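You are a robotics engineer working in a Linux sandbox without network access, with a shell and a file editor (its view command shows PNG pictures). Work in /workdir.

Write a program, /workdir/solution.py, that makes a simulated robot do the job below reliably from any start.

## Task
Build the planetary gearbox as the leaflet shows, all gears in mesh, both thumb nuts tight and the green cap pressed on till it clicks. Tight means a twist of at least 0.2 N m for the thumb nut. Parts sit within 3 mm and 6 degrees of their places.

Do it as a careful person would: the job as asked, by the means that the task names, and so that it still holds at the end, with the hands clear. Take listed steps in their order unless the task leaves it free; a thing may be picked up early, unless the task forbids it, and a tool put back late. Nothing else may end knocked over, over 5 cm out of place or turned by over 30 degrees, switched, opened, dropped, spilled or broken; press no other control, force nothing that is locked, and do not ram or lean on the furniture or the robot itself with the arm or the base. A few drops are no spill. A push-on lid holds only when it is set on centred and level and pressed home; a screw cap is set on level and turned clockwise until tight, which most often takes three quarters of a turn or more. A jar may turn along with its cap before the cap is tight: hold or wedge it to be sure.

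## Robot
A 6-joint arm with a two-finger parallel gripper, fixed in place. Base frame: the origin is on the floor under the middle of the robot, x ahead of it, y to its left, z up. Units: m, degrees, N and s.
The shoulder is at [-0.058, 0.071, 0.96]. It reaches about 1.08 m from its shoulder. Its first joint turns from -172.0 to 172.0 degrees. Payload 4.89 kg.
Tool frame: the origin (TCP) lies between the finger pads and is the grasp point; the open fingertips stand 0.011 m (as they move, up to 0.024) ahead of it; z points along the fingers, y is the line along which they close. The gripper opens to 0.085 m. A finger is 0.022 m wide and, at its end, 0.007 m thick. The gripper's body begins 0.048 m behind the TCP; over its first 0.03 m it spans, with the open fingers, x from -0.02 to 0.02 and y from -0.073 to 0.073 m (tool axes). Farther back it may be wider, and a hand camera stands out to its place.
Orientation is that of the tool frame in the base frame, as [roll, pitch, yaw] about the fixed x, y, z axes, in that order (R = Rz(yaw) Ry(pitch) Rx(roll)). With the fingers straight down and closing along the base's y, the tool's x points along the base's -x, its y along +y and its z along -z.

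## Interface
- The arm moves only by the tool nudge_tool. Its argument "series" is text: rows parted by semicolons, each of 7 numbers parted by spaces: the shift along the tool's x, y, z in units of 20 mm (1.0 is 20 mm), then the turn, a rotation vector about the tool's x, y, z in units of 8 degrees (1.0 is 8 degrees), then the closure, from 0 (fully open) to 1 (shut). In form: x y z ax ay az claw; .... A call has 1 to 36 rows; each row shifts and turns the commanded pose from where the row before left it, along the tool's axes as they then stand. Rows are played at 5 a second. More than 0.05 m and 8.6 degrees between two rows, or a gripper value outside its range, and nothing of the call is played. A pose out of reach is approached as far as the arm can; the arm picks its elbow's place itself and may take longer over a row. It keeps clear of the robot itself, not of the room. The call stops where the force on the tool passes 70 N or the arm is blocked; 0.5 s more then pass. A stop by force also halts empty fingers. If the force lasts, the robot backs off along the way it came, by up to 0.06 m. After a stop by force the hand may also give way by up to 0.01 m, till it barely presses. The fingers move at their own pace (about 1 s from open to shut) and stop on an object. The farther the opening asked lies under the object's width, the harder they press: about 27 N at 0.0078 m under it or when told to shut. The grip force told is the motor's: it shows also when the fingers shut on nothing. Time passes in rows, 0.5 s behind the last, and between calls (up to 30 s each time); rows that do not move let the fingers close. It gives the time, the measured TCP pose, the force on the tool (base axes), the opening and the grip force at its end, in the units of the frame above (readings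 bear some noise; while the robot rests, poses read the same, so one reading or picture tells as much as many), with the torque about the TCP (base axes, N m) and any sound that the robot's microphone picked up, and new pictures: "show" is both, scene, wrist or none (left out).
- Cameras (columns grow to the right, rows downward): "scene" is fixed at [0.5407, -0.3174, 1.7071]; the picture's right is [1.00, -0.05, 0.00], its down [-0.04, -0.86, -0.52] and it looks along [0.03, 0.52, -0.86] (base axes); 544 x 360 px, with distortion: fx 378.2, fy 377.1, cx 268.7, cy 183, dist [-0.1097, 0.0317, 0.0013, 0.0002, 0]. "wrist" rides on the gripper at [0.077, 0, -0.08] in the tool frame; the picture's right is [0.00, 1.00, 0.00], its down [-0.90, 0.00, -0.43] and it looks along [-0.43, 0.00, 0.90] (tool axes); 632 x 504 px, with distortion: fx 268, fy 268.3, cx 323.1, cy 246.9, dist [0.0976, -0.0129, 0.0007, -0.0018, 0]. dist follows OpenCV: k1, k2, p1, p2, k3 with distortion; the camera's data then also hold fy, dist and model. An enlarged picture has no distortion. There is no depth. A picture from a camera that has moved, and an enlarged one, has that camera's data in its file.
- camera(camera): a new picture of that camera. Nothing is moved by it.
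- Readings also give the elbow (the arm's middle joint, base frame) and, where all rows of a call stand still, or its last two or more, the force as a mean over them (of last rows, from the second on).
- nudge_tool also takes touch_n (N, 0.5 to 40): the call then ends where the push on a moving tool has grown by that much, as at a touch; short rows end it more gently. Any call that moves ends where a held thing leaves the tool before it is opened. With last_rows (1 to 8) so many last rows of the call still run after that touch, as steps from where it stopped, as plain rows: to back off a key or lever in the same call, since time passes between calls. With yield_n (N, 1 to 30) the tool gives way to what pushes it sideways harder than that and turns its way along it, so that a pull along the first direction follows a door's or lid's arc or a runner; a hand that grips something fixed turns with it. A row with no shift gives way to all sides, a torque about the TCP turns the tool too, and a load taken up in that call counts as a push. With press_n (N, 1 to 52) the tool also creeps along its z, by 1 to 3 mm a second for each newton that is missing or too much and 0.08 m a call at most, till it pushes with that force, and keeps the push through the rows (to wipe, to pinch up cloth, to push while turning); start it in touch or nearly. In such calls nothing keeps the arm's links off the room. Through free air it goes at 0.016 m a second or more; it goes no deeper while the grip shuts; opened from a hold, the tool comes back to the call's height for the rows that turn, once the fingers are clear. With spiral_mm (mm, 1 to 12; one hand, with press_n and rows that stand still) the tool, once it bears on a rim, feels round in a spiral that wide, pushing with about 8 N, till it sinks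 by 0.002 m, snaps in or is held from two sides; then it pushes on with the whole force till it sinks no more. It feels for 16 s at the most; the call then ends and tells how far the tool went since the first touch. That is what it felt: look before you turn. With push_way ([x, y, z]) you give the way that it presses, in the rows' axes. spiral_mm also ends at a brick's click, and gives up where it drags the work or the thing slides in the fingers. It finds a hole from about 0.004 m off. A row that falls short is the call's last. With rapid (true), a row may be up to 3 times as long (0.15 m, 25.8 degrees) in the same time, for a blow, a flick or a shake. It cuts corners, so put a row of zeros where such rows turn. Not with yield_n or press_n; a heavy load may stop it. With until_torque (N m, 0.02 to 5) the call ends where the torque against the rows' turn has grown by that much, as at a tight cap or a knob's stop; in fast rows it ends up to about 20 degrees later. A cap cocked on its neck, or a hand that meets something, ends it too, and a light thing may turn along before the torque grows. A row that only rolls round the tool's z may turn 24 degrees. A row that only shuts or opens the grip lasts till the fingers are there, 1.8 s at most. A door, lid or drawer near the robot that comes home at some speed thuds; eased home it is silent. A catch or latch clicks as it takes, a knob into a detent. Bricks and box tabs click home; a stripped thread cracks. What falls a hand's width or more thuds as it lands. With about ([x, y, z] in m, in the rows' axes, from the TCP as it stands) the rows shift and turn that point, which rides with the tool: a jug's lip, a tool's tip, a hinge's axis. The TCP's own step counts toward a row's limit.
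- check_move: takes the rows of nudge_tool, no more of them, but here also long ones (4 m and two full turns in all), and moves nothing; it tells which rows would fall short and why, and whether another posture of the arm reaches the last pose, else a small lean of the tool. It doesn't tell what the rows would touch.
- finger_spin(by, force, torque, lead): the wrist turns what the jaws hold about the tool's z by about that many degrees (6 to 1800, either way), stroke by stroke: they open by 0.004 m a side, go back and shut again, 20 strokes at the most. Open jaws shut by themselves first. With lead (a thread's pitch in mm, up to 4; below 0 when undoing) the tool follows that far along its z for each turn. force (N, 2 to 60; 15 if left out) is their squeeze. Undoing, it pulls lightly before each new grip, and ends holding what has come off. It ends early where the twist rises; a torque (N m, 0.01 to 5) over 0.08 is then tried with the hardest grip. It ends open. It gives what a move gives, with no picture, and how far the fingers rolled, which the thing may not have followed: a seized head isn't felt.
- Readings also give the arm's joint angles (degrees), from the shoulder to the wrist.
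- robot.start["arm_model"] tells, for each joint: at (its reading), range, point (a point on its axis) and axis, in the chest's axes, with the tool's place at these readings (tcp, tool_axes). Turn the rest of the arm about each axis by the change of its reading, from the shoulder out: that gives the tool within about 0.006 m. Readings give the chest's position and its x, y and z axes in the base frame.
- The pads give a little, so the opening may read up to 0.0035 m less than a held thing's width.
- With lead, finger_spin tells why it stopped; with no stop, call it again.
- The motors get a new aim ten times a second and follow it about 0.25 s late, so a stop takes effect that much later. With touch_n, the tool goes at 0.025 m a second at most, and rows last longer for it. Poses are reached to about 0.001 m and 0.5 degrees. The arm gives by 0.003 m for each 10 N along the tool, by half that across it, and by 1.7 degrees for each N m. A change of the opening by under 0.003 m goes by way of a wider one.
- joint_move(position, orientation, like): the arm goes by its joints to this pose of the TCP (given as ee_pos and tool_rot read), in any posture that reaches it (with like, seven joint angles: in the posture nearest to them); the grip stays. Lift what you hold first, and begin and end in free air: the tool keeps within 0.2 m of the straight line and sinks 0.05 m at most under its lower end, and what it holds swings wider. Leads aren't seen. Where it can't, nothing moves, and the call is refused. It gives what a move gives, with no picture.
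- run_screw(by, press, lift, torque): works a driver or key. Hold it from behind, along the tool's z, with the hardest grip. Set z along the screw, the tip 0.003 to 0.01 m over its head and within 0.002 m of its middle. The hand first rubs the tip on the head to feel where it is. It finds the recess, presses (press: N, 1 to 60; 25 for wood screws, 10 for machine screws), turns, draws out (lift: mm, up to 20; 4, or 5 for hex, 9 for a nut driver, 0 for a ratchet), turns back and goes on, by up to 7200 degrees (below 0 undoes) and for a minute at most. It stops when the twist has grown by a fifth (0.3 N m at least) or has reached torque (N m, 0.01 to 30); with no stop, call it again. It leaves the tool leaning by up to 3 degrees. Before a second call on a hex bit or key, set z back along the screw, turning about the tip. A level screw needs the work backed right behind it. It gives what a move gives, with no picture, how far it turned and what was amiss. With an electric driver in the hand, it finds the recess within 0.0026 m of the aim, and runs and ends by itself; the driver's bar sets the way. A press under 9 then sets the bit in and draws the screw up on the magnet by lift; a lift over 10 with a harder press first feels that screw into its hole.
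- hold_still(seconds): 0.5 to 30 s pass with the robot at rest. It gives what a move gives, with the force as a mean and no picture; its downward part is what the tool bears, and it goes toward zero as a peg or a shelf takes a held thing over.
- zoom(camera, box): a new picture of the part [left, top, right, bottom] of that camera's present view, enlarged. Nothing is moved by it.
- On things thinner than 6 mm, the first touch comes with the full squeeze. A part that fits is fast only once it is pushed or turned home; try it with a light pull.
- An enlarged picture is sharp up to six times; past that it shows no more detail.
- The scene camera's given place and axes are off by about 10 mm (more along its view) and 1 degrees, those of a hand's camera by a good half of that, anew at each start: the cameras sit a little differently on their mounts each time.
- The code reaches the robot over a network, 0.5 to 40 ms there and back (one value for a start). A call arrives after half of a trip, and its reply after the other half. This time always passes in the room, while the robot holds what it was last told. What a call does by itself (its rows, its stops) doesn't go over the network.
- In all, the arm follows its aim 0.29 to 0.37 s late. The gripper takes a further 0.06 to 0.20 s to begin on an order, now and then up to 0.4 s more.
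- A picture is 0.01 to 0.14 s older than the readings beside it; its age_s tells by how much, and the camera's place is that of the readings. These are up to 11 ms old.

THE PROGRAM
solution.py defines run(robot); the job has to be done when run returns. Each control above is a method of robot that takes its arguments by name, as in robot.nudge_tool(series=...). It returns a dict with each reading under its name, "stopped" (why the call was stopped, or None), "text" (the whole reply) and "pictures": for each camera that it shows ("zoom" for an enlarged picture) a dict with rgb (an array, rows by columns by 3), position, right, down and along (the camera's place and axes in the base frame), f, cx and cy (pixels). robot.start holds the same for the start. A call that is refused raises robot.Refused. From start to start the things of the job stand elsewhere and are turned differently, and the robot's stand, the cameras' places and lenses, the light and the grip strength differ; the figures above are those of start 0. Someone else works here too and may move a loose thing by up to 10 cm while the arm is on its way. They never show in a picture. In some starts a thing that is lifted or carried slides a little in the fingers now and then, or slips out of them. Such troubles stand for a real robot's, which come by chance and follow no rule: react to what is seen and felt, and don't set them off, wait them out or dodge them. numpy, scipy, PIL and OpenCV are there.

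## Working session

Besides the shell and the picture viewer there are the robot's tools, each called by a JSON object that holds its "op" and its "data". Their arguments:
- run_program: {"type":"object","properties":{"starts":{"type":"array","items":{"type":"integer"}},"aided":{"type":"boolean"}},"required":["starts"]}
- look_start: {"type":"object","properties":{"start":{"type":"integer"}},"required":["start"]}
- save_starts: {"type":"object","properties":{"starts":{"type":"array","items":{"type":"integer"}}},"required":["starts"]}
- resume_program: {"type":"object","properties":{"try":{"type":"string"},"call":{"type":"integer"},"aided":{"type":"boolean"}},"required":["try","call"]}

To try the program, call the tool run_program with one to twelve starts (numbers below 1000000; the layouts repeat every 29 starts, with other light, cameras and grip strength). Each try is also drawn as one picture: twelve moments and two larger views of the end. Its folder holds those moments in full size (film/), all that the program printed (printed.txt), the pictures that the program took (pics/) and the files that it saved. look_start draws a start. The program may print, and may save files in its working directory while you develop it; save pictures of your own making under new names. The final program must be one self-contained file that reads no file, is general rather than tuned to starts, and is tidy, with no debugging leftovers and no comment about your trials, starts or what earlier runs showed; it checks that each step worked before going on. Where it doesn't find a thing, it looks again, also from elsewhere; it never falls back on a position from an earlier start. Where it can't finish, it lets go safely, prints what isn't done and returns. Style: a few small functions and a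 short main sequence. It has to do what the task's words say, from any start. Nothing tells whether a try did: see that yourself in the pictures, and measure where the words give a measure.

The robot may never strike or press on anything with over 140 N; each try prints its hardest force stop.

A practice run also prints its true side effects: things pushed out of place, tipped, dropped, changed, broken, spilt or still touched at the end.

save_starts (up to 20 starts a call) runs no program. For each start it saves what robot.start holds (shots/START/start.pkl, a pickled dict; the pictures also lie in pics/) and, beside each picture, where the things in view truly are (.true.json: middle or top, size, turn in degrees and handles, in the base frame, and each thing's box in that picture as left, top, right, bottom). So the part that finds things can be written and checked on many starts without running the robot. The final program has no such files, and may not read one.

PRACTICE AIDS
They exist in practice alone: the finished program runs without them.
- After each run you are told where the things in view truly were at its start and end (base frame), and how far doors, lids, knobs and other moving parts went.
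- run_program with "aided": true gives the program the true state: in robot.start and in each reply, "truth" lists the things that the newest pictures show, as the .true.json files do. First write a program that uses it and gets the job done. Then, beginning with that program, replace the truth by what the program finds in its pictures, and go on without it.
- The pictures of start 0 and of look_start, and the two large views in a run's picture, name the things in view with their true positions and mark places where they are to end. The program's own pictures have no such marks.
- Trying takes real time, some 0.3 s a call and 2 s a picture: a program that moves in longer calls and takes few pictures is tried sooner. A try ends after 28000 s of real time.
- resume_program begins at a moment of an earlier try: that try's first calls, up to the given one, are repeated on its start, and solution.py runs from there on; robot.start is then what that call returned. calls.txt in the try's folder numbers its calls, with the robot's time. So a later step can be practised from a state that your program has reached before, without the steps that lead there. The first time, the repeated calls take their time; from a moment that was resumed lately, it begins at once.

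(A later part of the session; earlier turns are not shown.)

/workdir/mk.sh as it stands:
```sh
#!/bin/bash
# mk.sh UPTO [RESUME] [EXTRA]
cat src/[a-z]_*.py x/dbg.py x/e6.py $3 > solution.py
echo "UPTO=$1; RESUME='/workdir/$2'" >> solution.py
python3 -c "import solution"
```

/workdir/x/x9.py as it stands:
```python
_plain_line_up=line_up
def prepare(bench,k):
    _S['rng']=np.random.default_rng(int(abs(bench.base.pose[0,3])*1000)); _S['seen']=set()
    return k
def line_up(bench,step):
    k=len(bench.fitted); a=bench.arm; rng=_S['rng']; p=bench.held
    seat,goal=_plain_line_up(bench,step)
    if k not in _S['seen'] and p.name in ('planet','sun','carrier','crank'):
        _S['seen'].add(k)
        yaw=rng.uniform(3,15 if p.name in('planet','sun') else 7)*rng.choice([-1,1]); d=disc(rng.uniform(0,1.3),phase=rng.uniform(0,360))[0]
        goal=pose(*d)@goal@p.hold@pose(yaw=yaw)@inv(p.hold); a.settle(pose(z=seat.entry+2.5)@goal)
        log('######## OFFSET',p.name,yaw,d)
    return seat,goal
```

```bash
cd /workdir && cat src/g_bench.py src/h_take.py
```

```text
# ---------------------------------------------------------------- the bench

CLEAR_OF_ALL, CLEAR_OF_SHAFT = 360.0, 104.0


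class Part:
    """A part with its pose, how sure that is (1 once examined), its pose in the hand and the grasps that failed."""

    def __init__(self, name, T, support=1.0):
        self.name, self.shape, self.pose, self.support = name, SHAPES[name], T, support
        self.hold, self.misses = None, []

    def middle(self):
        return apply(self.pose, self.shape.middle)

    def cloud(self):
        return apply(self.pose, self.shape.cloud)


class Bench:
    """What is known of the table: the leaflet, the base, the parts and where there is bare room."""

    def __init__(self, robot):
        self.arm, self.table = Arm(robot), 740.0
        self.leaflet, self.foot = np.zeros((0, 3)), None
        self.base, self.held, self.loose, self.fitted = None, None, [], []
        self.mistaken, self.spots = [], []

    def gearbox(self):
        return [self.base, *self.fitted] if self.base else []

    def last(self, name):
        """The part of this kind that was fitted last, or else the base."""
        return [self.base, *(part for part in self.fitted if part.name == name)][-1]

    def likely(self):
        """The loose parts that were seen best, of each kind no more than are left to fit."""
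        ranked = sorted(self.loose, key=lambda part: -part.support)
        left = Counter(step[0] for step in STEPS[len(self.fitted):])
        return sum(([part for part in ranked if part.name == name][:left[name]] for name in left), [])

    def obstacles(self, but, point, within=350):
        parts = [part for part in self.gearbox() + self.likely() if part is not but]
        points = np.vstack([self.leaflet] + [part.cloud() for part in parts])
        return points[np.linalg.norm(points - point, axis=1) < within]

    def places_under(self, point):
        """Where something may rest at this point: on the table, or at any height of the gearbox if that is there."""
        cloud = np.vstack([part.cloud() for part in self.gearbox()])
        top = cloud[np.hypot(*(cloud - point).T[:2]) < 20, 2].max(initial=self.table)
        return np.array([[*point[:2], z] for z in np.arange(self.table + 2, top + 3, 10)])

    def load(self, hand):
        """Points of whatever is held, with the hand at this pose."""
        return apply(hand @ self.held.hold, self.held.shape.cloud) if self.held else hand[None, :3, 3]

    def go(self, goal, height=CLEAR_OF_SHAFT):
        """Up, across and down to the goal, as much higher as the leaflet asks for."""
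        arm = self.arm
        for lift in np.linspace(height, CLEAR_OF_ALL, 9):
            start, end = (pose(z=max(0, self.table + lift - self.load(hand)[:, 2].min())) @ hand
                          for hand in (arm.aim, goal))
            up, across, down = ([within_reach(hand) for hand in between(*ends, 35)]
                                for ends in ((arm.aim, start), (start, end), (end, goal)))
            if all(min(clearance(hand, arm.opening, self.leaflet), gap_between(self.load(hand), self.leaflet)) > 12
                   for hand in across):
                break
        stopped = arm.move(*up, *across, *down, step=45, rest=2)
        if stopped:
            raise Trouble(stopped)

    def overlook(self, point, margin):
        """A picture from high over the point, or from as near there as the arm gets."""
        with suppress(Trouble):
            self.go(at_height(facing(point, CLEAR_OF_ALL), self.table + CLEAR_OF_ALL), CLEAR_OF_ALL)
        return self.arm.look(point, margin)

    def set_leaflet(self, views):
        self.foot, width = standing_sheet(stereo_points(*views), self.table, self.base.pose[:3, 3])
        along, up = np.mgrid[-width / 2:width / 2:12, 0:310:12].reshape(2, -1)
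        self.leaflet = apply(self.foot, np.c_[along, 0 * up, up])


def find_base(bench):
    """Looks for the base, first where the scene camera points and then round about."""
    picture = bench.arm.robot.start["pictures"]["scene"]
    scene = View(picture, picture_pose(picture))
    for shift in [(0, 0), *disc(150, sides=5), *disc(320, sides=8)]:
        view = bench.overlook(scene.on_level(scene.centre, bench.table) + [*shift, 0], 220)
        T, support = max(sightings(view, "base", bench.table), key=lambda fit: fit[1], default=(None, 0))
        if support > 0.55:
            return Part("base", T)
    raise Trouble("the base is nowhere in sight")


def calibrate(bench):
    """Finds the base, the leaflet, the table's height and how the camera really sits on the hand."""
    arm = bench.arm
    bench.base = find_base(bench)
    centre = bench.base.pose[:3, 3]
    above = at_height(facing(centre, CLEAR_OF_ALL), bench.table + CLEAR_OF_ALL)
    pair = []
    for side in (-35, 35):
        bench.go(above @ pose(0, side))
        pair.append(arm.look(centre, 1000))
    bench.set_leaflet(pair)
    views, upright = [], pose(*centre, yaw_of(above))
    for lean_x, lean_y, yaw, distance in (
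            (0, 5, 0, 360), (0, 5, -90, 330), (0, 20, -130, 140), (28, 10, -60, 140), (-28, 0, -30, 140),
            (0, -25, 0, 130), (0, 0, 0, 115), (0, 22, 0, 130), (28, 0, 30, 140), (-28, 10, 60, 140),
            (0, 20, 130, 140), (0, 5, 90, 330)):
        hand = upright @ screw([0, 0, 0, lean_x, lean_y, 0]) @ pose(yaw=yaw) @ pose(-30, 0, distance)
        if reachable(hand) and clearance(hand, arm.opening, bench.leaflet) > 35:
            bench.go(hand)
            views.append(arm.look(apply(bench.base.pose, bench.base.shape.corners), 15))
    mount, T, supports = true_mount(views, arm.mount, bench.base.pose)
    log("calibration", unscrew(inv(arm.mount) @ mount), unscrew(T), np.array(supports))
    if len(views) < 4 or min(supports) < 0.35:
        raise Trouble("the pictures of the base do not agree")
    for view in pair:
        view.camera = view.camera @ inv(arm.mount) @ mount
    arm.mount, bench.base.pose, bench.table = mount, T, T[2, 3]
    bench.set_leaflet(pair)


def look_at(bench, part, margin):
    """A picture of the part that knows what else is in the way."""
    if bench.held:
        bench.held.pose = bench.arm.hand @ bench.held.hold
    known = bench.gearbox() + [other for other in bench.loose if other.support == 1]
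    others = [(other.shape, other.pose) for other in known if other is not part and apart(other.pose, part.pose) < 200]
    return bench.arm.look(apply(part.pose, part.shape.corners), margin, others)


def rise(shape, expected, seen):
    """How much higher than expected the shape is seen, where that is most."""
    return (apply(seen, shape.corners) - apply(expected, shape.corners))[:, 2].max()


def ways_to_lie(bench, part):
    """A picture of where the part is thought to be, and fits to it of each way that the part can rest there."""
    shape, places = part.shape, bench.places_under(part.middle())
    part.pose = pose(*places.mean(0), yaw_of(part.pose))
    view = look_at(bench, part, 22 + 2 * len(places))
    return view, [search(view, shape, resting_poses(shape, tilt, side, place), 16, LYING if tilt else STANDING)
                  for place in places for tilt, side in [(0, 0), *RESTS[part.name]]]


def possible(bench, view, part, T):
    """Whether the picture could show the part at this pose: in its colour, in the open, and sunk into nothing."""
    core = apply(T, part.shape.core)
    sunk = sum(other.shape.holds(apply(inv(other.pose), core)).mean() for other in bench.gearbox())
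    shown = len(view.outline(part.shape, T)[0]) / len(part.shape.seen_edges((inv(T) @ view.camera)[:3, 3]))
    return sunk < 0.15 and core[:, 2].min() > bench.table - 9 and shown > 0.5 and looks_like(view, part.name, T)


def likeliest(bench, views, part, fits):
    """The fits that are possible, the best first."""
    fits = [fit for fit in fits if possible(bench, views[0], part, fit[0])]
    return sorted(fits, key=lambda fit: -evidence(views, part.shape, fit[0])) or [(part.pose, 0.0)]


def note_part(bench, view, new):
    """Adds a loose part to those known, unless it is doubtful, printed, fitted, a known mistake or known better."""
    if not convincing(new.name, new.support) or not reachable(facing(new.middle(), 125, 40)):
        return
    eye = view.camera[:3, 3]
    others = np.vstack([bench.leaflet[bench.leaflet[:, 2] > bench.table + 18], bench.base.middle()]
                       + [part.middle() for part in bench.fitted]
                       + [part.middle() for part in bench.mistaken if part.name == new.name])
    explained = np.linalg.norm(np.cross(others - eye, unit(new.middle() - eye)), axis=1).min() < 10
    rivals = [part for part in bench.loose if part.name == new.name and apart(part.pose, new.pose) < 18]
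    if not explained and all(new.support > part.support for part in rivals):
        bench.loose = [part for part in bench.loose if part not in rivals] + [new]


def look_round(bench, point, missing=None):
    """Notes the upright parts round a point, and the missing part however it lies."""
    view = bench.overlook(point, 200)
    for name in GRIPS:
        for T, support in sightings(view, name, bench.table + 2):
            note_part(bench, view, Part(name, T, support))
    for T in patches(view, missing, bench.table + 2) if missing else []:
        part = Part(missing, T)
        close, fits = ways_to_lie(bench, part)
        part.pose, part.support = likeliest(bench, [close], part, fits)[0]
        log("  patch", missing, part.pose[:3, 3], tilt_of(part.pose), part.support)
        note_part(bench, view, part)
    return view


def survey(bench, missing=None, shift=(0, 0)):
    """Looks over the table in front of the leaflet."""
    foot = pose(*bench.foot[:3, 3], yaw_of(bench.foot))
    foot = foot @ pose((inv(foot) @ bench.base.pose)[0, 3]) @ pose(*shift)
    tiles = (140, 120), (420, 120), (420, 360), (140, 360), (-140, 360), (-420, 360), (-420, 120), (-140, 120)
    return [look_round(bench, apply(foot, [along, -out, 0]), missing) for along, out in tiles]


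def bare_spots(bench, views):
    """Places among the parts where one may be set down, the plainest and handiest first."""
    among = cv2.convexHull(np.float32([part.pose[:2, 3] for part in bench.loose]))
    area = np.vstack([np.c_[disc(radius, sides=72), np.zeros(72)] for radius in range(5, 56, 5)])
    spots = []
    for view in views:
        for pixel in np.mgrid[0.2:0.81:0.06, 0.2:0.81:0.06].reshape(2, -1).T * view.size:
            spot = view.on_level(pixel, bench.table)
            if cv2.pointPolygonTest(among, spot[:2], True) > 10 and posture(pose(*spot)).stretch < 0.9:
                spots.append((view.clutter(spot + area) + apart(pose(*spot), bench.base.pose) / 150, spot))
    return [spot for _, spot in sorted(spots, key=lambda item: item[0])]


# ---------------------------------------------------------------- taking and leaving parts

LEANS = -48, 34


def best_in_both(bench, views, part, guesses):
    fits = [refine(views, part.shape, refine(views, part.shape, T, FREE, 4)[0], FREE) for T in guesses]
    log(" twice", *[f"{tilt_of(f[0]):.0f}:{f[1]:.2f}" for f in fits])
    return likeliest(bench, views, part, fits)[0]


def examine(bench, part):
    """Measures how a loose part lies; returns the pictures of it, or none if it is not there."""
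    shape = part.shape
    bench.go(facing(bench.places_under(part.middle()).mean(0), 125, 40))
    view, fits = ways_to_lie(bench, part)
    views, fits = [view], likeliest(bench, [view], part, fits)
    T, support = fits[0]
    log("examine", part.name, part.middle(), *[f"{tilt_of(f[0]):.0f}:{f[1]:.2f}/{evidence(views, shape, f[0]):.0f}" for f in fits[:4]])
    if support > 0.25 and (tilt_of(T) > 1 or support < 0.68 or T[2, 3] > bench.table + 8):
        part.pose = T
        bench.go(bench.arm.aim @ pose(20, 70))
        views.append(look_at(bench, part, 24))
        T, support = best_in_both(bench, views, part, [guess for guess, _ in fits[:6]])
        if support < 0.68:
            T, support = best_in_both(bench, views, part, sum((tipped(shape, guess) for guess, _ in fits[:3]), [T]))
    overlay(views[-1], [(shape, T)], "loc " + part.name)
    if not convincing(part.name, support - 0.05):
        return []
    if part.name in ON_POSTS and tilt_of(T) > 100:
        T = T @ screw([0, 0, shape.height, 180, 0, 0])
    part.pose, part.support = T, 1.0
    bench.loose = [other for other in bench.loose if other is part or gap_between([other.middle()], part.cloud()) > 7]
    return views


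def locate(bench, name):
    """The handiest loose part of this kind with pictures of it; looks farther and farther if it has gone."""
    shifts = [(0, 0), (140, 120), (-140, -100)]
    while True:
        known = [part for part in bench.likely() if part.name == name]
        if known:
            part = min(known, key=lambda part: (part.support < 1, apart(part.pose, bench.base.pose)))
            views = examine(bench, part)
            if views:
                return part, views
            bench.loose.remove(part)
            bench.mistaken.append(part)
            look_round(bench, part.middle(), name)
        elif shifts:
            bench.mistaken = []
            survey(bench, name, shifts.pop(0))
        else:
            raise Hopeless(f"no {name} is to be found")
        log(" known", name, *[f"{p.support:.2f}{p.pose[:3,3].round().astype(int)}" for p in bench.loose if p.name == name])


def grips_on(part):
    """Hand poses on the part as it lies, each with the width there and what speaks against it."""
    for grip, width, dislike in GRIPS[part.name]:
        for lean in range(-180, 180, 6):
            aimed = grip @ pose(z=3.5) @ leaning(lean)
            hand = part.pose @ aimed
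            if tilt_of(hand) < 52 and abs(hand[2, 1]) < 0.35:
                missed = sum(np.exp(-np.linalg.norm(np.cross(hand[:3, 1], miss[:3, 1])) * 3 - apart(hand, miss) / 20)
                             for miss in part.misses)
                cost = (dislike + tilt_of(hand) + 1.2 * abs(lean) + 3 * abs(lean - np.clip(lean, *LEANS))
                        + 100 * abs(hand[2, 1]) + 100 * missed + abs(posture(hand).roll) / 20)
                for aside in (0, -4, 4, -8, 8):
                    for depth in (3.5, 7, 1.5):
                        yield aimed @ pose(aside, 0, -depth), width, cost + 3 * abs(aside) + 4 * abs(depth - 3.5)


def placings(seat, hold, opening, obstacles):
    """The hand's poses that have a part, held like this, on its seat, each with the room round the hand."""
    for yaw in np.arange(0, 360, seat.period):
        hand = seat.pose @ pose(yaw=yaw) @ inv(hold)
        if tilt_of(hand) < 15 and reachable(hand):
            room = min(clearance(pose(z=z) @ hand, opening, obstacles) for z in (2, 20, 40, 80))
            if room > 1.5:
                yield hand, room


def choose_grip(bench, part, view, seat):
    """The best hand pose on the part that has room and is in reach, and the part's width there."""
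    obstacles, round_seat = bench.obstacles(part, part.middle()), bench.obstacles(part, seat.pose[:3, 3])
    floor = max(bench.table, apply(part.pose, part.shape.corners)[:, 2].min())
    choices = []
    for held, width, cost in sorted(grips_on(part), key=lambda grip: grip[2]):
        hand, opening = part.pose @ held, width + 10
        if choices and cost > min(choice[0] for choice in choices):
            break
        if (lowest_point(hand, opening) > floor + 1 and reachable(hand) and reachable(pose(z=20) @ hand)
                and clearance(held, width + 2, part.shape.cloud) > 0
                and all(clearance(hand @ pose(z=z), opening, obstacles) > 3 for z in (0, 25, 50))):
            detour = 0 if any(placings(seat, inv(held), width + 8, round_seat)) else 60
            choices.append((cost + detour + 2 * underfoot(view, hand, opening, floor), held, width))
    if not choices:
        raise Trouble(f"there is no room to take hold of the {part.name}")
    log(" grips", len(choices), np.array([c[0] for c in choices[:14]]).round())
    return min(choices, key=lambda choice: choice[0])[1:]


def underfoot(view, hand, opening, floor):
    """How uneven the surface looks where the open fingertips would come close to it."""
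    if lowest_point(hand, opening) > floor + 10:
        return 0.0
    tip = np.mgrid[-12:12.1:1.0, opening / 2 - 1:opening / 2 + 9:1.0, 0:1].reshape(3, -1).T
    return max(view.clutter(apply(hand, tip * [1, side, 1])) for side in (1, -1))


def crossing(first, second, part):
    """The part's pose, slid along the first line of sight to where the second picture has it."""
    seen = apply(search(second, part.shape, [part.pose], 5, FLAT)[0], part.shape.middle)
    rays = np.c_[part.middle() - first.camera[:3, 3], seen - second.camera[:3, 3]]
    return pose(*rays[:, 0] * np.clip(np.linalg.lstsq(rays, seen - part.middle(), rcond=None)[0][0], -0.02, 0.02)) @ part.pose


def untilted(T, upright, shape, slack):
    """The pose without its tilt against the upright one, if that lifts the shape's rim by less than the slack."""
    axis = np.cross(T[:3, 2], upright[:3, 2])
    if T[:3, 2] @ upright[:3, 2] < 0 or np.linalg.norm(axis) * shape.radius > slack:
        return T
    return nudged(T @ pose(*shape.middle), [0, 0, 0, *np.degrees(axis)]) @ pose(*-shape.middle)


def pick(bench, part, views, seat):
    arm = bench.arm
    held, width = choose_grip(bench, part, views[0], seat)
    before = held @ pose(z=apply(inv(held), part.shape.corners)[:, 2].max() + 10)
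    arm.opening = width + 10
    bench.go(part.pose @ before)
    close = look_at(bench, part, 6)
    T, _ = refine([*views, close], part.shape, crossing(views[0], close, part), FREE if len(views) > 1 else STANDING)
    log(" second look", unscrew(inv(part.pose) @ T), close.support(part.shape, T), "grip", unscrew(held), "tilt", tilt_of(T @ held), "z", T[2, 3] - bench.table)
    if close.support(part.shape, T) < 0.4:
        overlay(close, [(part.shape, T)], "gone " + part.name)
        raise Trouble(f"the {part.name} is no longer where it was")
    part.pose = T = untilted(T, np.eye(4), part.shape, 0.9)
    part.misses.append(T @ held)
    arm.settle(T @ before)
    arm.creep(T @ held, [0], 5)
    if (inv(T @ held) @ arm.hand)[2, 3] < 2 * len(part.misses):
        arm.set_fingers(width - (6.5 if part.name == "ring" else 4.5))  # a hard squeeze could shoot it out
    log(" gripped", arm.width, arm.reply["grip_force"], arm.reply["ft_force"], "err", unscrew(inv(T @ held) @ arm.hand))
    if abs(arm.width - width) > 3:
        arm.set_fingers(width + 10)
        arm.move(T @ before, step=10)
        raise Trouble(f"the fingers did not get hold of the {part.name}")
    part.hold = inv(arm.hand) @ T
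    part.hold[1, 3] = inv(held)[1, 3]
    bench.held = part
    if len(bench.places_under(part.middle())) > 1:
        draw_out(bench)
    part.misses, bench.mistaken = [], []


def draw_out(bench):
    """Lifts the held part off the gearbox, but leaves it there if more comes up with it."""
    arm, start = bench.arm, bench.arm.aim
    below = bench.last("ring") if bench.held.name in ("planet", "sun") else bench.base
    for hand in between(start, pose(z=bench.table + CLEAR_OF_SHAFT - bench.load(start)[:, 2].min()) @ start, 12):
        stopped = arm.move(hand, step=6, touch_n=12)
        T, support = refine([look_at(bench, below, 8)], below.shape, below.pose, FREE, 6)
        log(" drawing", arm.hand[2, 3] - start[2, 3], rise(below.shape, below.pose, T), support, arm.reply["ft_force"])
        if not arm.empty() and (stopped or support < 0.3 or rise(below.shape, below.pose, T) > 4):
            arm.move(start, step=5, touch_n=8)
            release(bench)
            raise Trouble("the part is stuck")


def measure_hold(bench):
    """Sees how the held part really sits between the fingers."""
    part, shape = bench.held, bench.held.shape
    view = look_at(bench, part, 8)
    guesses = [part.pose @ pose(yaw=yaw) for yaw in range(-15, 16, 5)]
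    T, support = search(view, shape, guesses, 6, FREE)
    if part.name == "nut":  # its bevelled rim tells little about its distance
        level = search(view, shape, guesses, 6, FLAT)[0]
        T = level if apart(level, part.pose) < 1.5 else T
    if support < 0.6:
        slid = [bench.arm.hand @ leaning(lean) @ pose(z=z) @ part.hold for lean in range(-40, 41, 8) for z in (0, -6)]
        T, support = max((T, support), search(view, shape, slid, 12, FREE), key=lambda fit: fit[1])
    log("  hold", (inv(bench.arm.hand) @ T - part.hold)[:3, 3], unscrew(inv(part.pose) @ T)[3:], support, bench.arm.width)
    overlay(view, [(shape, T)], "hold " + part.name)
    if support < 0.45:
        raise Trouble(f"the {part.name} does not sit well between the fingers")
    part.pose = untilted(T, part.pose, shape, 0.6)
    part.hold = inv(bench.arm.hand) @ part.pose


def release(bench):
    """Opens the fingers and draws them clear."""
    arm = bench.arm
    bench.held.pose, bench.held = arm.hand @ bench.held.hold, None
    arm.set_fingers(arm.width + 8)
    arm.move(arm.aim @ pose(z=14), step=7)


def room_to_leave(bench, part):
    """The hand's pose that stands the held part on a bare spot, as nearly upright as it can."""
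    obstacles, opening = bench.obstacles(part, bench.base.middle(), 1000), bench.arm.width + 8
    lean = np.clip(np.degrees(np.arctan2(-part.hold[0, 2], part.hold[2, 2])), *LEANS)
    for spot in bench.spots:
        for roll in (0, 90, -90, 45, -45, 135, -135):
            hand = rolled(spot, roll) @ leaning(lean)
            low = min(lowest_point(hand, opening), bench.load(hand)[:, 2].min())
            hand = pose(*spot[:2] - bench.load(hand)[:, :2].mean(0), bench.table - low) @ hand
            if (reachable(hand) and reachable(pose(z=30) @ hand) and clearance(hand, opening, obstacles) > 12
                    and gap_between(bench.load(hand), obstacles) > 25):
                return hand
    raise Hopeless(f"there is no room to set the {part.name} down")


def free_hand(bench):
    """Sets down what is still held, or notes where it was lost."""
    arm, part = bench.arm, bench.held
    if part and arm.empty():
        part.pose, bench.held = arm.hand @ part.hold, None
        log(" LOST", part.name, part.pose[:3, 3])
    elif part:
        hand = room_to_leave(bench, part)
        bench.go(pose(z=30) @ hand)
        arm.creep(pose(z=-1) @ hand, [0, 4], 3)
        log(" set down", unscrew(hand), "short", arm.hand[2, 3] - hand[2, 3], "tilt", tilt_of(hand @ part.hold))
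        release(bench)
```

```bash
cd /workdir && cat src/i_fit.py src/j_main.py; cat x/dbg.py x/e6.py; cat x/offs.py; ls runs | tail -30
```

```text
# ---------------------------------------------------------------- fitting parts

SHAFT_TOP, POST_TOP, OUT_OF_MESH = 91.0, 69.3, 12.0
NUT_TORQUE = 0.3

# A part's pose when fitted, the turn after which it fits again, and how high over it the part enters its guide.
Seat = namedtuple("Seat", "pose period entry")


def seat_for(bench, name, direction, height):
    """The seat of the next part, turned so that it meshes with what is already there."""
    frame = bench.base.pose @ pose(z=height)

    def turn_of(part):
        return yaw_of(inv(frame) @ part.pose)

    if name in ("short spacer", "long spacer", "nut"):
        return Seat(frame @ pose(yaw=direction) @ pose(70), 15, POST_TOP - height)
    if name == "ring":
        return Seat(frame, 180, POST_TOP - height)
    if name == "planet":
        pin = turn_of(bench.last("carrier")) + direction
        return Seat(frame @ pose(yaw=pin) @ pose(30, yaw=15 - 3 * pin), 30, 20.3)
    if name == "sun":
        wishes = 2 * turn_of(bench.last("carrier")) + 15 - np.array([turn_of(planet) for planet in bench.fitted[-3:]])
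        return Seat(frame @ pose(yaw=wishes[0] + wrap(wishes - wishes[0], 30).mean()), 30, SHAFT_TOP - height)
    if name == "cap":
        return Seat(frame, 15, SHAFT_TOP - height)
    return Seat(frame @ pose(yaw=turn_of(bench.last("sun"))), 60, 8)


def on_seat(seat, part):
    """The part's pose on the seat if it keeps its turn."""
    return seat.pose @ pose(yaw=yaw_of(inv(seat.pose) @ part.pose))


def choose_placing(bench, seat):
    """The hand's pose that has the held part on its seat and leaves the hand most room."""
    arm, part = bench.arm, bench.held
    handy = 130 if part.name == "nut" else 0

    def cost(placing):
        roll = posture(placing[0]).roll
        return abs(roll - handy) / 30 + abs(roll - posture(arm.aim).roll) / 60 - min(placing[1], 10)

    choices = list(placings(seat, part.hold, arm.width + 8, bench.obstacles(part, seat.pose[:3, 3])))
    if not choices:
        raise Trouble(f"the {part.name} has to be taken hold of anew")
    return min(choices, key=cost)[0]


def shift_gearbox(bench, T):
    moved = T @ inv(bench.base.pose)
    for part in bench.gearbox():
        part.pose = moved @ part.pose


def track_base(bench):
    """Measures the base anew, from higher up if it is no longer where it was."""
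    base = bench.base
    T, support = search(look_at(bench, base, 8), base.shape, [base.pose], 6, FLAT)
    log("  base", unscrew(inv(base.pose) @ T), support)
    if support < 0.4:
        turned = [base.pose @ pose(yaw=yaw) for yaw in range(-60, 61, 2)]
        shift_gearbox(bench, search(bench.overlook(base.middle(), 220), base.shape, turned, 130, FLAT)[0])
        bench.go(facing(base.pose[:3, 3], 140, 30))
        T, support = search(look_at(bench, base, 15), base.shape, [base.pose], 12, FLAT)
        log("  BASE AGAIN", unscrew(T), support)
        if support < 0.4:
            raise Trouble("the base is not to be seen")
    shift_gearbox(bench, T)


def line_up(bench, step):
    """Brings the held part just over its guide; returns its seat and the hand's pose for it."""
    arm, base = bench.arm, bench.base
    goal = choose_placing(bench, seat_for(bench, *step))
    bench.go(pose(z=bench.table + CLEAR_OF_SHAFT - bench.load(goal)[:, 2].min()) @ goal)
    measure_hold(bench)
    seen = look_at(bench, base, 8).support(base.shape, base.pose)
    log("  base there", seen)
    if seen < 0.3:
        track_base(bench)
    seat = seat_for(bench, *step)
    goal = choose_placing(bench, seat)
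    entry = pose(z=seat.entry + 2.5) @ goal
    if not arm.move(at_height(entry, arm.aim[2, 3]), entry, step=5, touch_n=4):
        arm.settle(entry)
    log(" entry err", unscrew(inv(entry) @ arm.hand), arm.reply["ft_force"], "roll", posture(goal).roll)
    return seat, goal


def thread_on(arm, part, seat, goal):
    """Feels for the post and pushes the part down it; returns whether it went home, or a ring well onto its posts."""
    for _ in range(3):
        arm.press([arm.aim] * 3, 7, spiral_mm=2)
        log(" pressed", unscrew(inv(goal) @ arm.hand), arm.reply["ft_force"], arm.reply["wrist_torque"], arm.width)
        if arm.hand[2, 3] - goal[2, 3] < (seat.entry - 12 if part.name == "ring" else 1.5) or arm.empty():
            return True
    return False


def lower_home(arm, part, seat, goal):
    """Lowers the part, following its guide and trying other turns where it catches; returns whether it went home."""
    for turn in (0, 7, -14, 21, 0):
        arm.creep(goal, [seat.entry, 10, 3], 6)
        log(" lowered", unscrew(inv(goal) @ arm.hand), arm.reply["ft_force"], arm.width)
        left = arm.hand[2, 3] - goal[2, 3]
        if left < LEFT_PROUD[part.name] or arm.empty():
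            return True
        arm.play([arm.aim] * 3)
        give = np.clip(0.2 * np.array(arm.reply["ft_force"][:2]), -1, 1)
        caught = goal = pose(*(arm.hand - goal)[:2, 3] + give) @ goal
        if left < OUT_OF_MESH:
            goal = caught @ part.hold @ pose(yaw=turn) @ inv(part.hold)
        arm.move(*(pose(z=max(left + 1, OUT_OF_MESH)) @ hand for hand in (caught, goal)), step=3)
    return False


def insert(bench, step):
    """Puts the held part on its seat and lets go of it."""
    arm, part = bench.arm, bench.held
    for _ in range(2):
        seat, goal = line_up(bench, step)
        arm.set_fingers(0)
        home = (thread_on if part.name in ON_POSTS else lower_home)(arm, part, seat, goal)
        if not home:
            measure_hold(bench)
        if home or part.pose[2, 3] < seat.pose[2, 3] + 2.5:
            if part.name == "nut" and not arm.empty():
                start_thread(arm, part)
            return release(bench)
        draw_out(bench)
    raise Trouble(f"the {part.name} does not go home")


def level_ring(bench, ring):
    """Pushes the ring's ears down by turns if it has wedged between the posts or caught on one."""
    arm, top = bench.arm, at_height(bench.base.pose, ring.pose[2, 3] + ring.shape.height)
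    for ear in 3 * sorted([top @ pose(70), top @ pose(-70)], key=lambda ear: -apart(ear, arm.hand)):
        bench.go(at_height(arm.aim, bench.table + 130))
        if sits(bench, ring):
            return
        hand = min(ear, ear @ pose(yaw=180), key=lambda hand: abs(posture(hand).roll))
        arm.opening = 11
        bench.go(at_height(hand, bench.table + POST_TOP + 16))
        arm.settle(arm.aim)
        arm.creep(hand, [0], 10)
        log(" EAR", unscrew(inv(hand) @ arm.hand), arm.reply["ft_force"])
        if arm.hand[2, 3] > bench.table + POST_TOP + 8:
            arm.press([arm.aim] * 3, 7, spiral_mm=4)
        if arm.hand[2, 3] > bench.table + POST_TOP + 8:
            return


def start_thread(arm, nut):
    """Turns the nut onto its post under a light push."""
    lying = arm.aim @ nut.hold
    arm.press([lying @ pose(yaw=-yaw) @ inv(nut.hold) for yaw in np.arange(0, min(200, posture(arm.aim).roll + 155), 8)], 4)
    log(" started", unscrew(inv(lying) @ arm.hand @ nut.hold), arm.reply["ft_force"], arm.reply["wrist_torque"])


def free_rolls(bench, point, opening):
    """The range of the wrist's roll, round the present one, in which the hand keeps off the leaflet."""
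    ends = []
    for step in (-5, 5):
        roll = posture(bench.arm.hand).roll
        while abs(roll + step) < 158 and clearance(rolled(point, roll + step), opening, bench.leaflet) > 12:
            roll += step
        ends.append(roll)
    return ends


def tighten(bench, nut):
    """Runs the nut down its post with a light grip, stroke by stroke, then twists it tight."""
    arm, width = bench.arm, GRIPS["nut"][0][1]
    axis = apply(nut.pose, [0, 0, 6])
    hand = rolled(axis, posture(arm.hand).roll)
    arm.opening = width + 8
    bench.go(pose(z=15) @ hand)
    arm.settle(hand)
    end, start = free_rolls(bench, axis, width + 8)
    for _ in range(int(2400 / max(start - end, 100))):
        arm.opening = width + 8
        arm.roll_to(start)
        arm.opening = width - 5
        stopped = arm.roll_to(end, until_torque=0.11)
        log(" stroke", posture(arm.hand).roll, arm.hand[:3, 3] - axis, arm.width, arm.reply["grip_force"], arm.reply["ft_force"], arm.reply["wrist_torque"])
        if arm.width < width - 4:
            raise Trouble("the nut is no longer between the fingers")
        if stopped:
            break
    for _ in range(4):
        stopped = arm.note(arm.robot.finger_spin(by=900, force=20, torque=NUT_TORQUE, lead=1.0))
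        log(" spin", arm.reply["fingers rolled"], stopped)
        if stopped:
            break
    arm.opening = arm.width
    arm.settle(rolled(axis + [0, 0, 20], posture(arm.hand).roll))
    if "torque asked" not in str(stopped):
        raise Trouble("the nut does not tighten")


def press_cap(bench, cap):
    """Pushes the cap on with the shut fingertips till it clicks."""
    arm = bench.arm
    top = pose(*cap.pose[:3, 3], yaw_of(arm.hand)) @ pose(z=cap.shape.height)
    bench.go(pose(z=10) @ top)
    arm.set_fingers(0)
    arm.creep(pose(z=-1) @ top, [0, 4], 3)
    for force in (15, 28, 42):
        if "snap" in arm.heard or "click" in arm.heard:
            break
        arm.press([arm.aim] * 8, force)
        log(" cap", force, arm.heard, unscrew(inv(top) @ arm.hand), arm.reply["ft_force"])
    arm.settle(pose(z=15) @ top)
    if "snap" not in arm.heard and "click" not in arm.heard:
        raise Trouble("the cap did not click")


def sits(bench, part):
    """Whether the part is seen on its seat; its turn there is noted."""
    view = look_at(bench, part, 5)
    guesses = [part.pose @ pose(0, 0, z, yaw) for z in (0, 9) for yaw in range(-20, 21, 5)]
    T, support = search(view, part.shape, guesses, 3, FREE)
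    off = inv(part.pose) @ T
    log("  seen", part.name, unscrew(off), support)
    overlay(view, [(part.shape, T)], "seen " + part.name)
    if support < 0.5 or np.linalg.norm(off[:3, 3]) > 4.5 or tilt_of(off) > 6 or rise(part.shape, part.pose, T) > 3.5:
        return False
    part.pose = part.pose @ pose(yaw=yaw_of(off))
    return True


def confirm(bench, part):
    """Checks the newly fitted part, from a second side if need be."""
    for hand in (at_height(bench.arm.aim, bench.table + 130), facing(part.pose[:3, 3], 110, 30)):
        bench.go(hand)
        if sits(bench, part):
            bench.loose.remove(part)
            bench.fitted.append(part)
            return
    raise Trouble(f"the {part.name} is not on its seat")


def take_stock(bench, name):
    """Measures the gearbox anew: the base, the top ring and the turn of all that the next part meshes with."""
    bench.go(facing(bench.base.pose[:3, 3], 135, 30))
    track_base(bench)
    ring, carrier, sun = map(bench.last, ("ring", "carrier", "sun"))
    if ring.name == "ring" and not sits(bench, ring):
        level_ring(bench, ring)
    if name in ("carrier", "crank") and sun.name == "sun":
        sits(bench, sun)
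    if name in ("planet", "sun"):
        before = carrier.pose
        sits(bench, carrier)
        for planet in bench.fitted[bench.fitted.index(ring) + 1:]:
            planet.pose = carrier.pose @ inv(before) @ planet.pose @ pose(yaw=3 * yaw_of(inv(carrier.pose) @ before))
            if name == "sun":
                sits(bench, planet)


# ---------------------------------------------------------------- the job

FASTENINGS = {"ring": level_ring, "nut": tighten, "cap": press_cap}


def get_bearings(bench):
    calibrate(bench)
    bench.spots = bare_spots(bench, survey(bench))


def fit(bench, step):
    """Fetches one part, fits it unless an earlier try left it on its seat, and checks it."""
    name = step[0]
    free_hand(bench)
    take_stock(bench, name)
    part, views = locate(bench, name)
    seat = seat_for(bench, *step)
    if apart(part.pose, seat.pose) > 3 or abs(rise(part.shape, on_seat(seat, part), part.pose)) > 2:
        pick(bench, part, views, seat)
        bench.arm.heard = ""
        insert(bench, step)
    part.pose = on_seat(seat_for(bench, *step), part)
    if name in FASTENINGS:
        FASTENINGS[name](bench, part)
    confirm(bench, part)


def keep_trying(action, bench, *details):
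    """Does the action, starting it over after each mishap."""
    for _ in range(10):
        try:
            return action(bench, *details)
        except (Trouble, bench.arm.robot.Refused) as trouble:
            print(f"Trying again: {trouble}")
            log("TROUBLE", trouble)
    raise Hopeless("a step keeps failing")


def withdraw(bench):
    """Leaves the hand empty, open and well clear of the gearbox."""
    try:
        free_hand(bench)
        bench.go(at_height(bench.arm.aim, bench.table + 250))
        bench.arm.set_fingers(FULL_OPENING)
    except (Trouble, Hopeless, bench.arm.robot.Refused) as trouble:
        print(f"The hand could not be drawn clear: {trouble}")


def run(robot):
    bench = Bench(robot)
    try:
        keep_trying(get_bearings, bench)
        for step in STEPS:
            keep_trying(fit, bench, step)
        print("The gearbox is built.")
    except Hopeless as trouble:
        print(f"Stopped: {trouble}. Not fitted: {', '.join(step[0] for step in STEPS[len(bench.fitted):])}.")
    withdraw(bench)
import pickle as _pk, time as _tm, os as _os, glob as _gl
np.set_printoptions(precision=2,suppress=True,linewidth=200)
cv2.setNumThreads(1)
_S={'arm':None,'t0':_tm.time(),'n':0}
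def log(*a):
    t=_S['arm'].reply['time_s'] if _S['arm'] else 0
    with open('log.txt','a') as f: print(f"[{t:6.1f} c{_S['n']}]",*[round(float(x),2) if isinstance(x,(float,np.floating)) else x for x in a],file=f)
class _Rob:
    def __init__(s,r): s._r=r; s.start=r.start; s.Refused=r.Refused
    def __getattr__(s,k):
        f=getattr(s._r,k)
        def g(**kw):
            _S['n']+=1; t0=_tm.time(); r=f(**kw)
            key=k+''.join('+'+o for o in kw if o in('touch_n','press_n','spiral_mm')); e=_S.setdefault('T',{}).setdefault(key,[0,0,0]); e[0]+=1; e[1]+=_tm.time()-t0
            if 'time_s' in r: e[2]+=r['time_s']-_S.get('ts',s.start['time_s']); _S['ts']=r['time_s']
            if k=='zoom':
                z=dict(r['pictures']['zoom']); z['rgb']=cv2.imencode('.jpg',z['rgb'],[1,97,cv2.IMWRITE_JPEG_SAMPLING_FACTOR,cv2.IMWRITE_JPEG_SAMPLING_FACTOR_444])[1]; a=_S['arm']
                with open('views.pkl','ab') as fo: _pk.dump(dict(n=_S['n'],pic=z,hand=a.hand,mount=a.mount,width=a.width,truth=r.get('truth')),fo)
            if r.get('truth'): _S['truth']=r['truth']
            if r.get('stopped') or r.get('heard'): log('  !',k,(r.get('stopped') or '').split('; the comm')[0],r.get('heard'),r.get('ft_force'))
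            return r
        return g
def overlay(view,items,tag):
    im=view.rgb[:,:,::-1].copy()
    for shape,T in items:
        for p in view.outline(shape,T)[1]: cv2.circle(im,tuple(int(round(v*4)) for v in p),3,(255,0,255),-1,cv2.LINE_AA,2)
    cv2.putText(im,f"{_S['n']} {tag}",(5,20),0,0.6,(0,255,255),2)
    cv2.imwrite(f"o{_S['n']:04d}_{tag.replace(' ','_')}.jpg",im)

def times(): log('times',{k:[round(x) for x in v] for k,v in _S.pop('T',{}).items()},'cpu',_tm.process_time())
def firmed(bench):
    p=bench.held; v=look_at(bench,p,8); T,s=refine([v],p.shape,p.pose,FLAT)
    return (inv(bench.arm.hand)@T-p.hold)[:3,3], unscrew(inv(p.pose)@T)[5], s




import traceback as _tb
def _save(bench,k):
    a=bench.arm; r=a.robot; a.robot=None
    def enc(p): return None if p is None else (p.name,p.pose,p.support)
    st=dict(k=k,n=_S['n'],mount=a.mount,lens=a.lens,aim=a.aim,opening=a.opening,table=bench.table,leaflet=bench.leaflet,foot=bench.foot,spots=bench.spots,
        base=bench.base.pose,loose=[enc(p) for p in bench.loose],fitted=[enc(p) for p in bench.fitted])
    a.robot=r
    _pk.dump(st,open(f'state{k}.pkl','wb')); log('=== step',k,STEPS[k] if k<20 else '', 'real',_tm.time()-_S['t0'],'cpu',_tm.process_time())
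def run(robot):
    robot=_Rob(robot); k0=0
    try:
        if robot.start['time_s']>1:
            st=min((_pk.load(open(f,'rb')) for f in _gl.glob(RESUME)),key=lambda s:np.linalg.norm((s['aim']@inv(HAND_IN_TOOL))[:3,3]-1000*np.array(robot.start['ee_pos']))); robot.start.setdefault('pictures',{})['wrist']=st['lens']
            bench=Bench(robot); a=_S['arm']=bench.arm; a.mount,a.aim,a.opening=st['mount'],st['aim'],st['opening']
            bench.table,bench.leaflet,bench.foot=st['table'],st['leaflet'],st['foot']; bench.base=Part('base',st['base']); bench.spots=st.get('spots',[])
            bench.loose=[Part(*p) for p in st['loose']]; bench.fitted=[Part(*p) for p in st['fitted']]; k0=st['k']; _S['n']=st['n']
        else:
            bench=Bench(robot); _S['arm']=bench.arm
            keep_trying(get_bearings,bench)
            for n in GRIPS: log(n,*[f"{p.support:.2f}{p.pose[:3,3].round().astype(int)}" for p in sorted(bench.loose,key=lambda p:-p.support) if p.name==n])
            log('spots',len(bench.spots),np.array(bench.spots[:4])[:,:2].round().tolist())
        if 'prepare' in globals(): k0=prepare(bench,k0)
        for k in range(k0,UPTO+1):
            bench.arm.play([bench.arm.aim]); _save(bench,k)
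            if k<UPTO: keep_trying(fit,bench,STEPS[k])
        if 'experiment' in globals(): experiment(bench)
        print('done')
    except Exception as e:
        log('FAILED',_tb.format_exc()); print('FAILED',repr(e))
    withdraw(bench); times()
import glob,re,sys
num=lambda s:[float(x) for x in re.findall(r'-?\d+\.?\d*',s)]
rows=[]
for f in sorted(glob.glob(f'/workdir/runs/{sys.argv[1]}*/log.txt')):
    cur=None
    for l in open(f):
        if not l.startswith('['): continue
        b=l.split(']',1)[1].strip()
        if 'OFFSET' in b: n=b.split()[2]; v=num(b); cur=[n,abs(v[0]),f.split('/')[-2][9:],round((v[1]**2+v[2]**2)**.5,1)]; rows.append(cur)
        elif b.startswith('==='): cur=None
        elif cur:
            v=num(b)
            if b.startswith('lowered'): cur.append(f'L{v[2]:.1f}')
            if b.startswith('pressed'): cur.append(f'P{v[2]:.1f}')
            if b.startswith('seen '+cur[0]): cur.append(f'S{v[2]:.1f}/{v[5]:.0f}/{v[6]}')
            if b.startswith('second'): cur.append(f'z{v[-1]:.1f}')
            if b.startswith('TROUBLE'): cur.append('T')
            if b.startswith('drawing'): cur.append(f'd{v[1]:.1f}/{v[2]}')
for r in sorted(rows,key=lambda r:r[:2]): print(*r)
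029_start4
029_start5
029_start6
029_start8
029_start9
030_start20
030_start21
030_start22
030_start23
030_start24
030_start25
030_start26
030_start27
030_start28
030_start32
030_start43
030_start44
031_start10
031_start25
031_start28
031_start7
032_start32
033_start32
034_start32
035_start32
036_start32
037_start32
038_start32
039_start32
040_start32
```

```bash
cd /workdir && ./mk.sh 20 none x/x9.py
```

```text
(no output)
```

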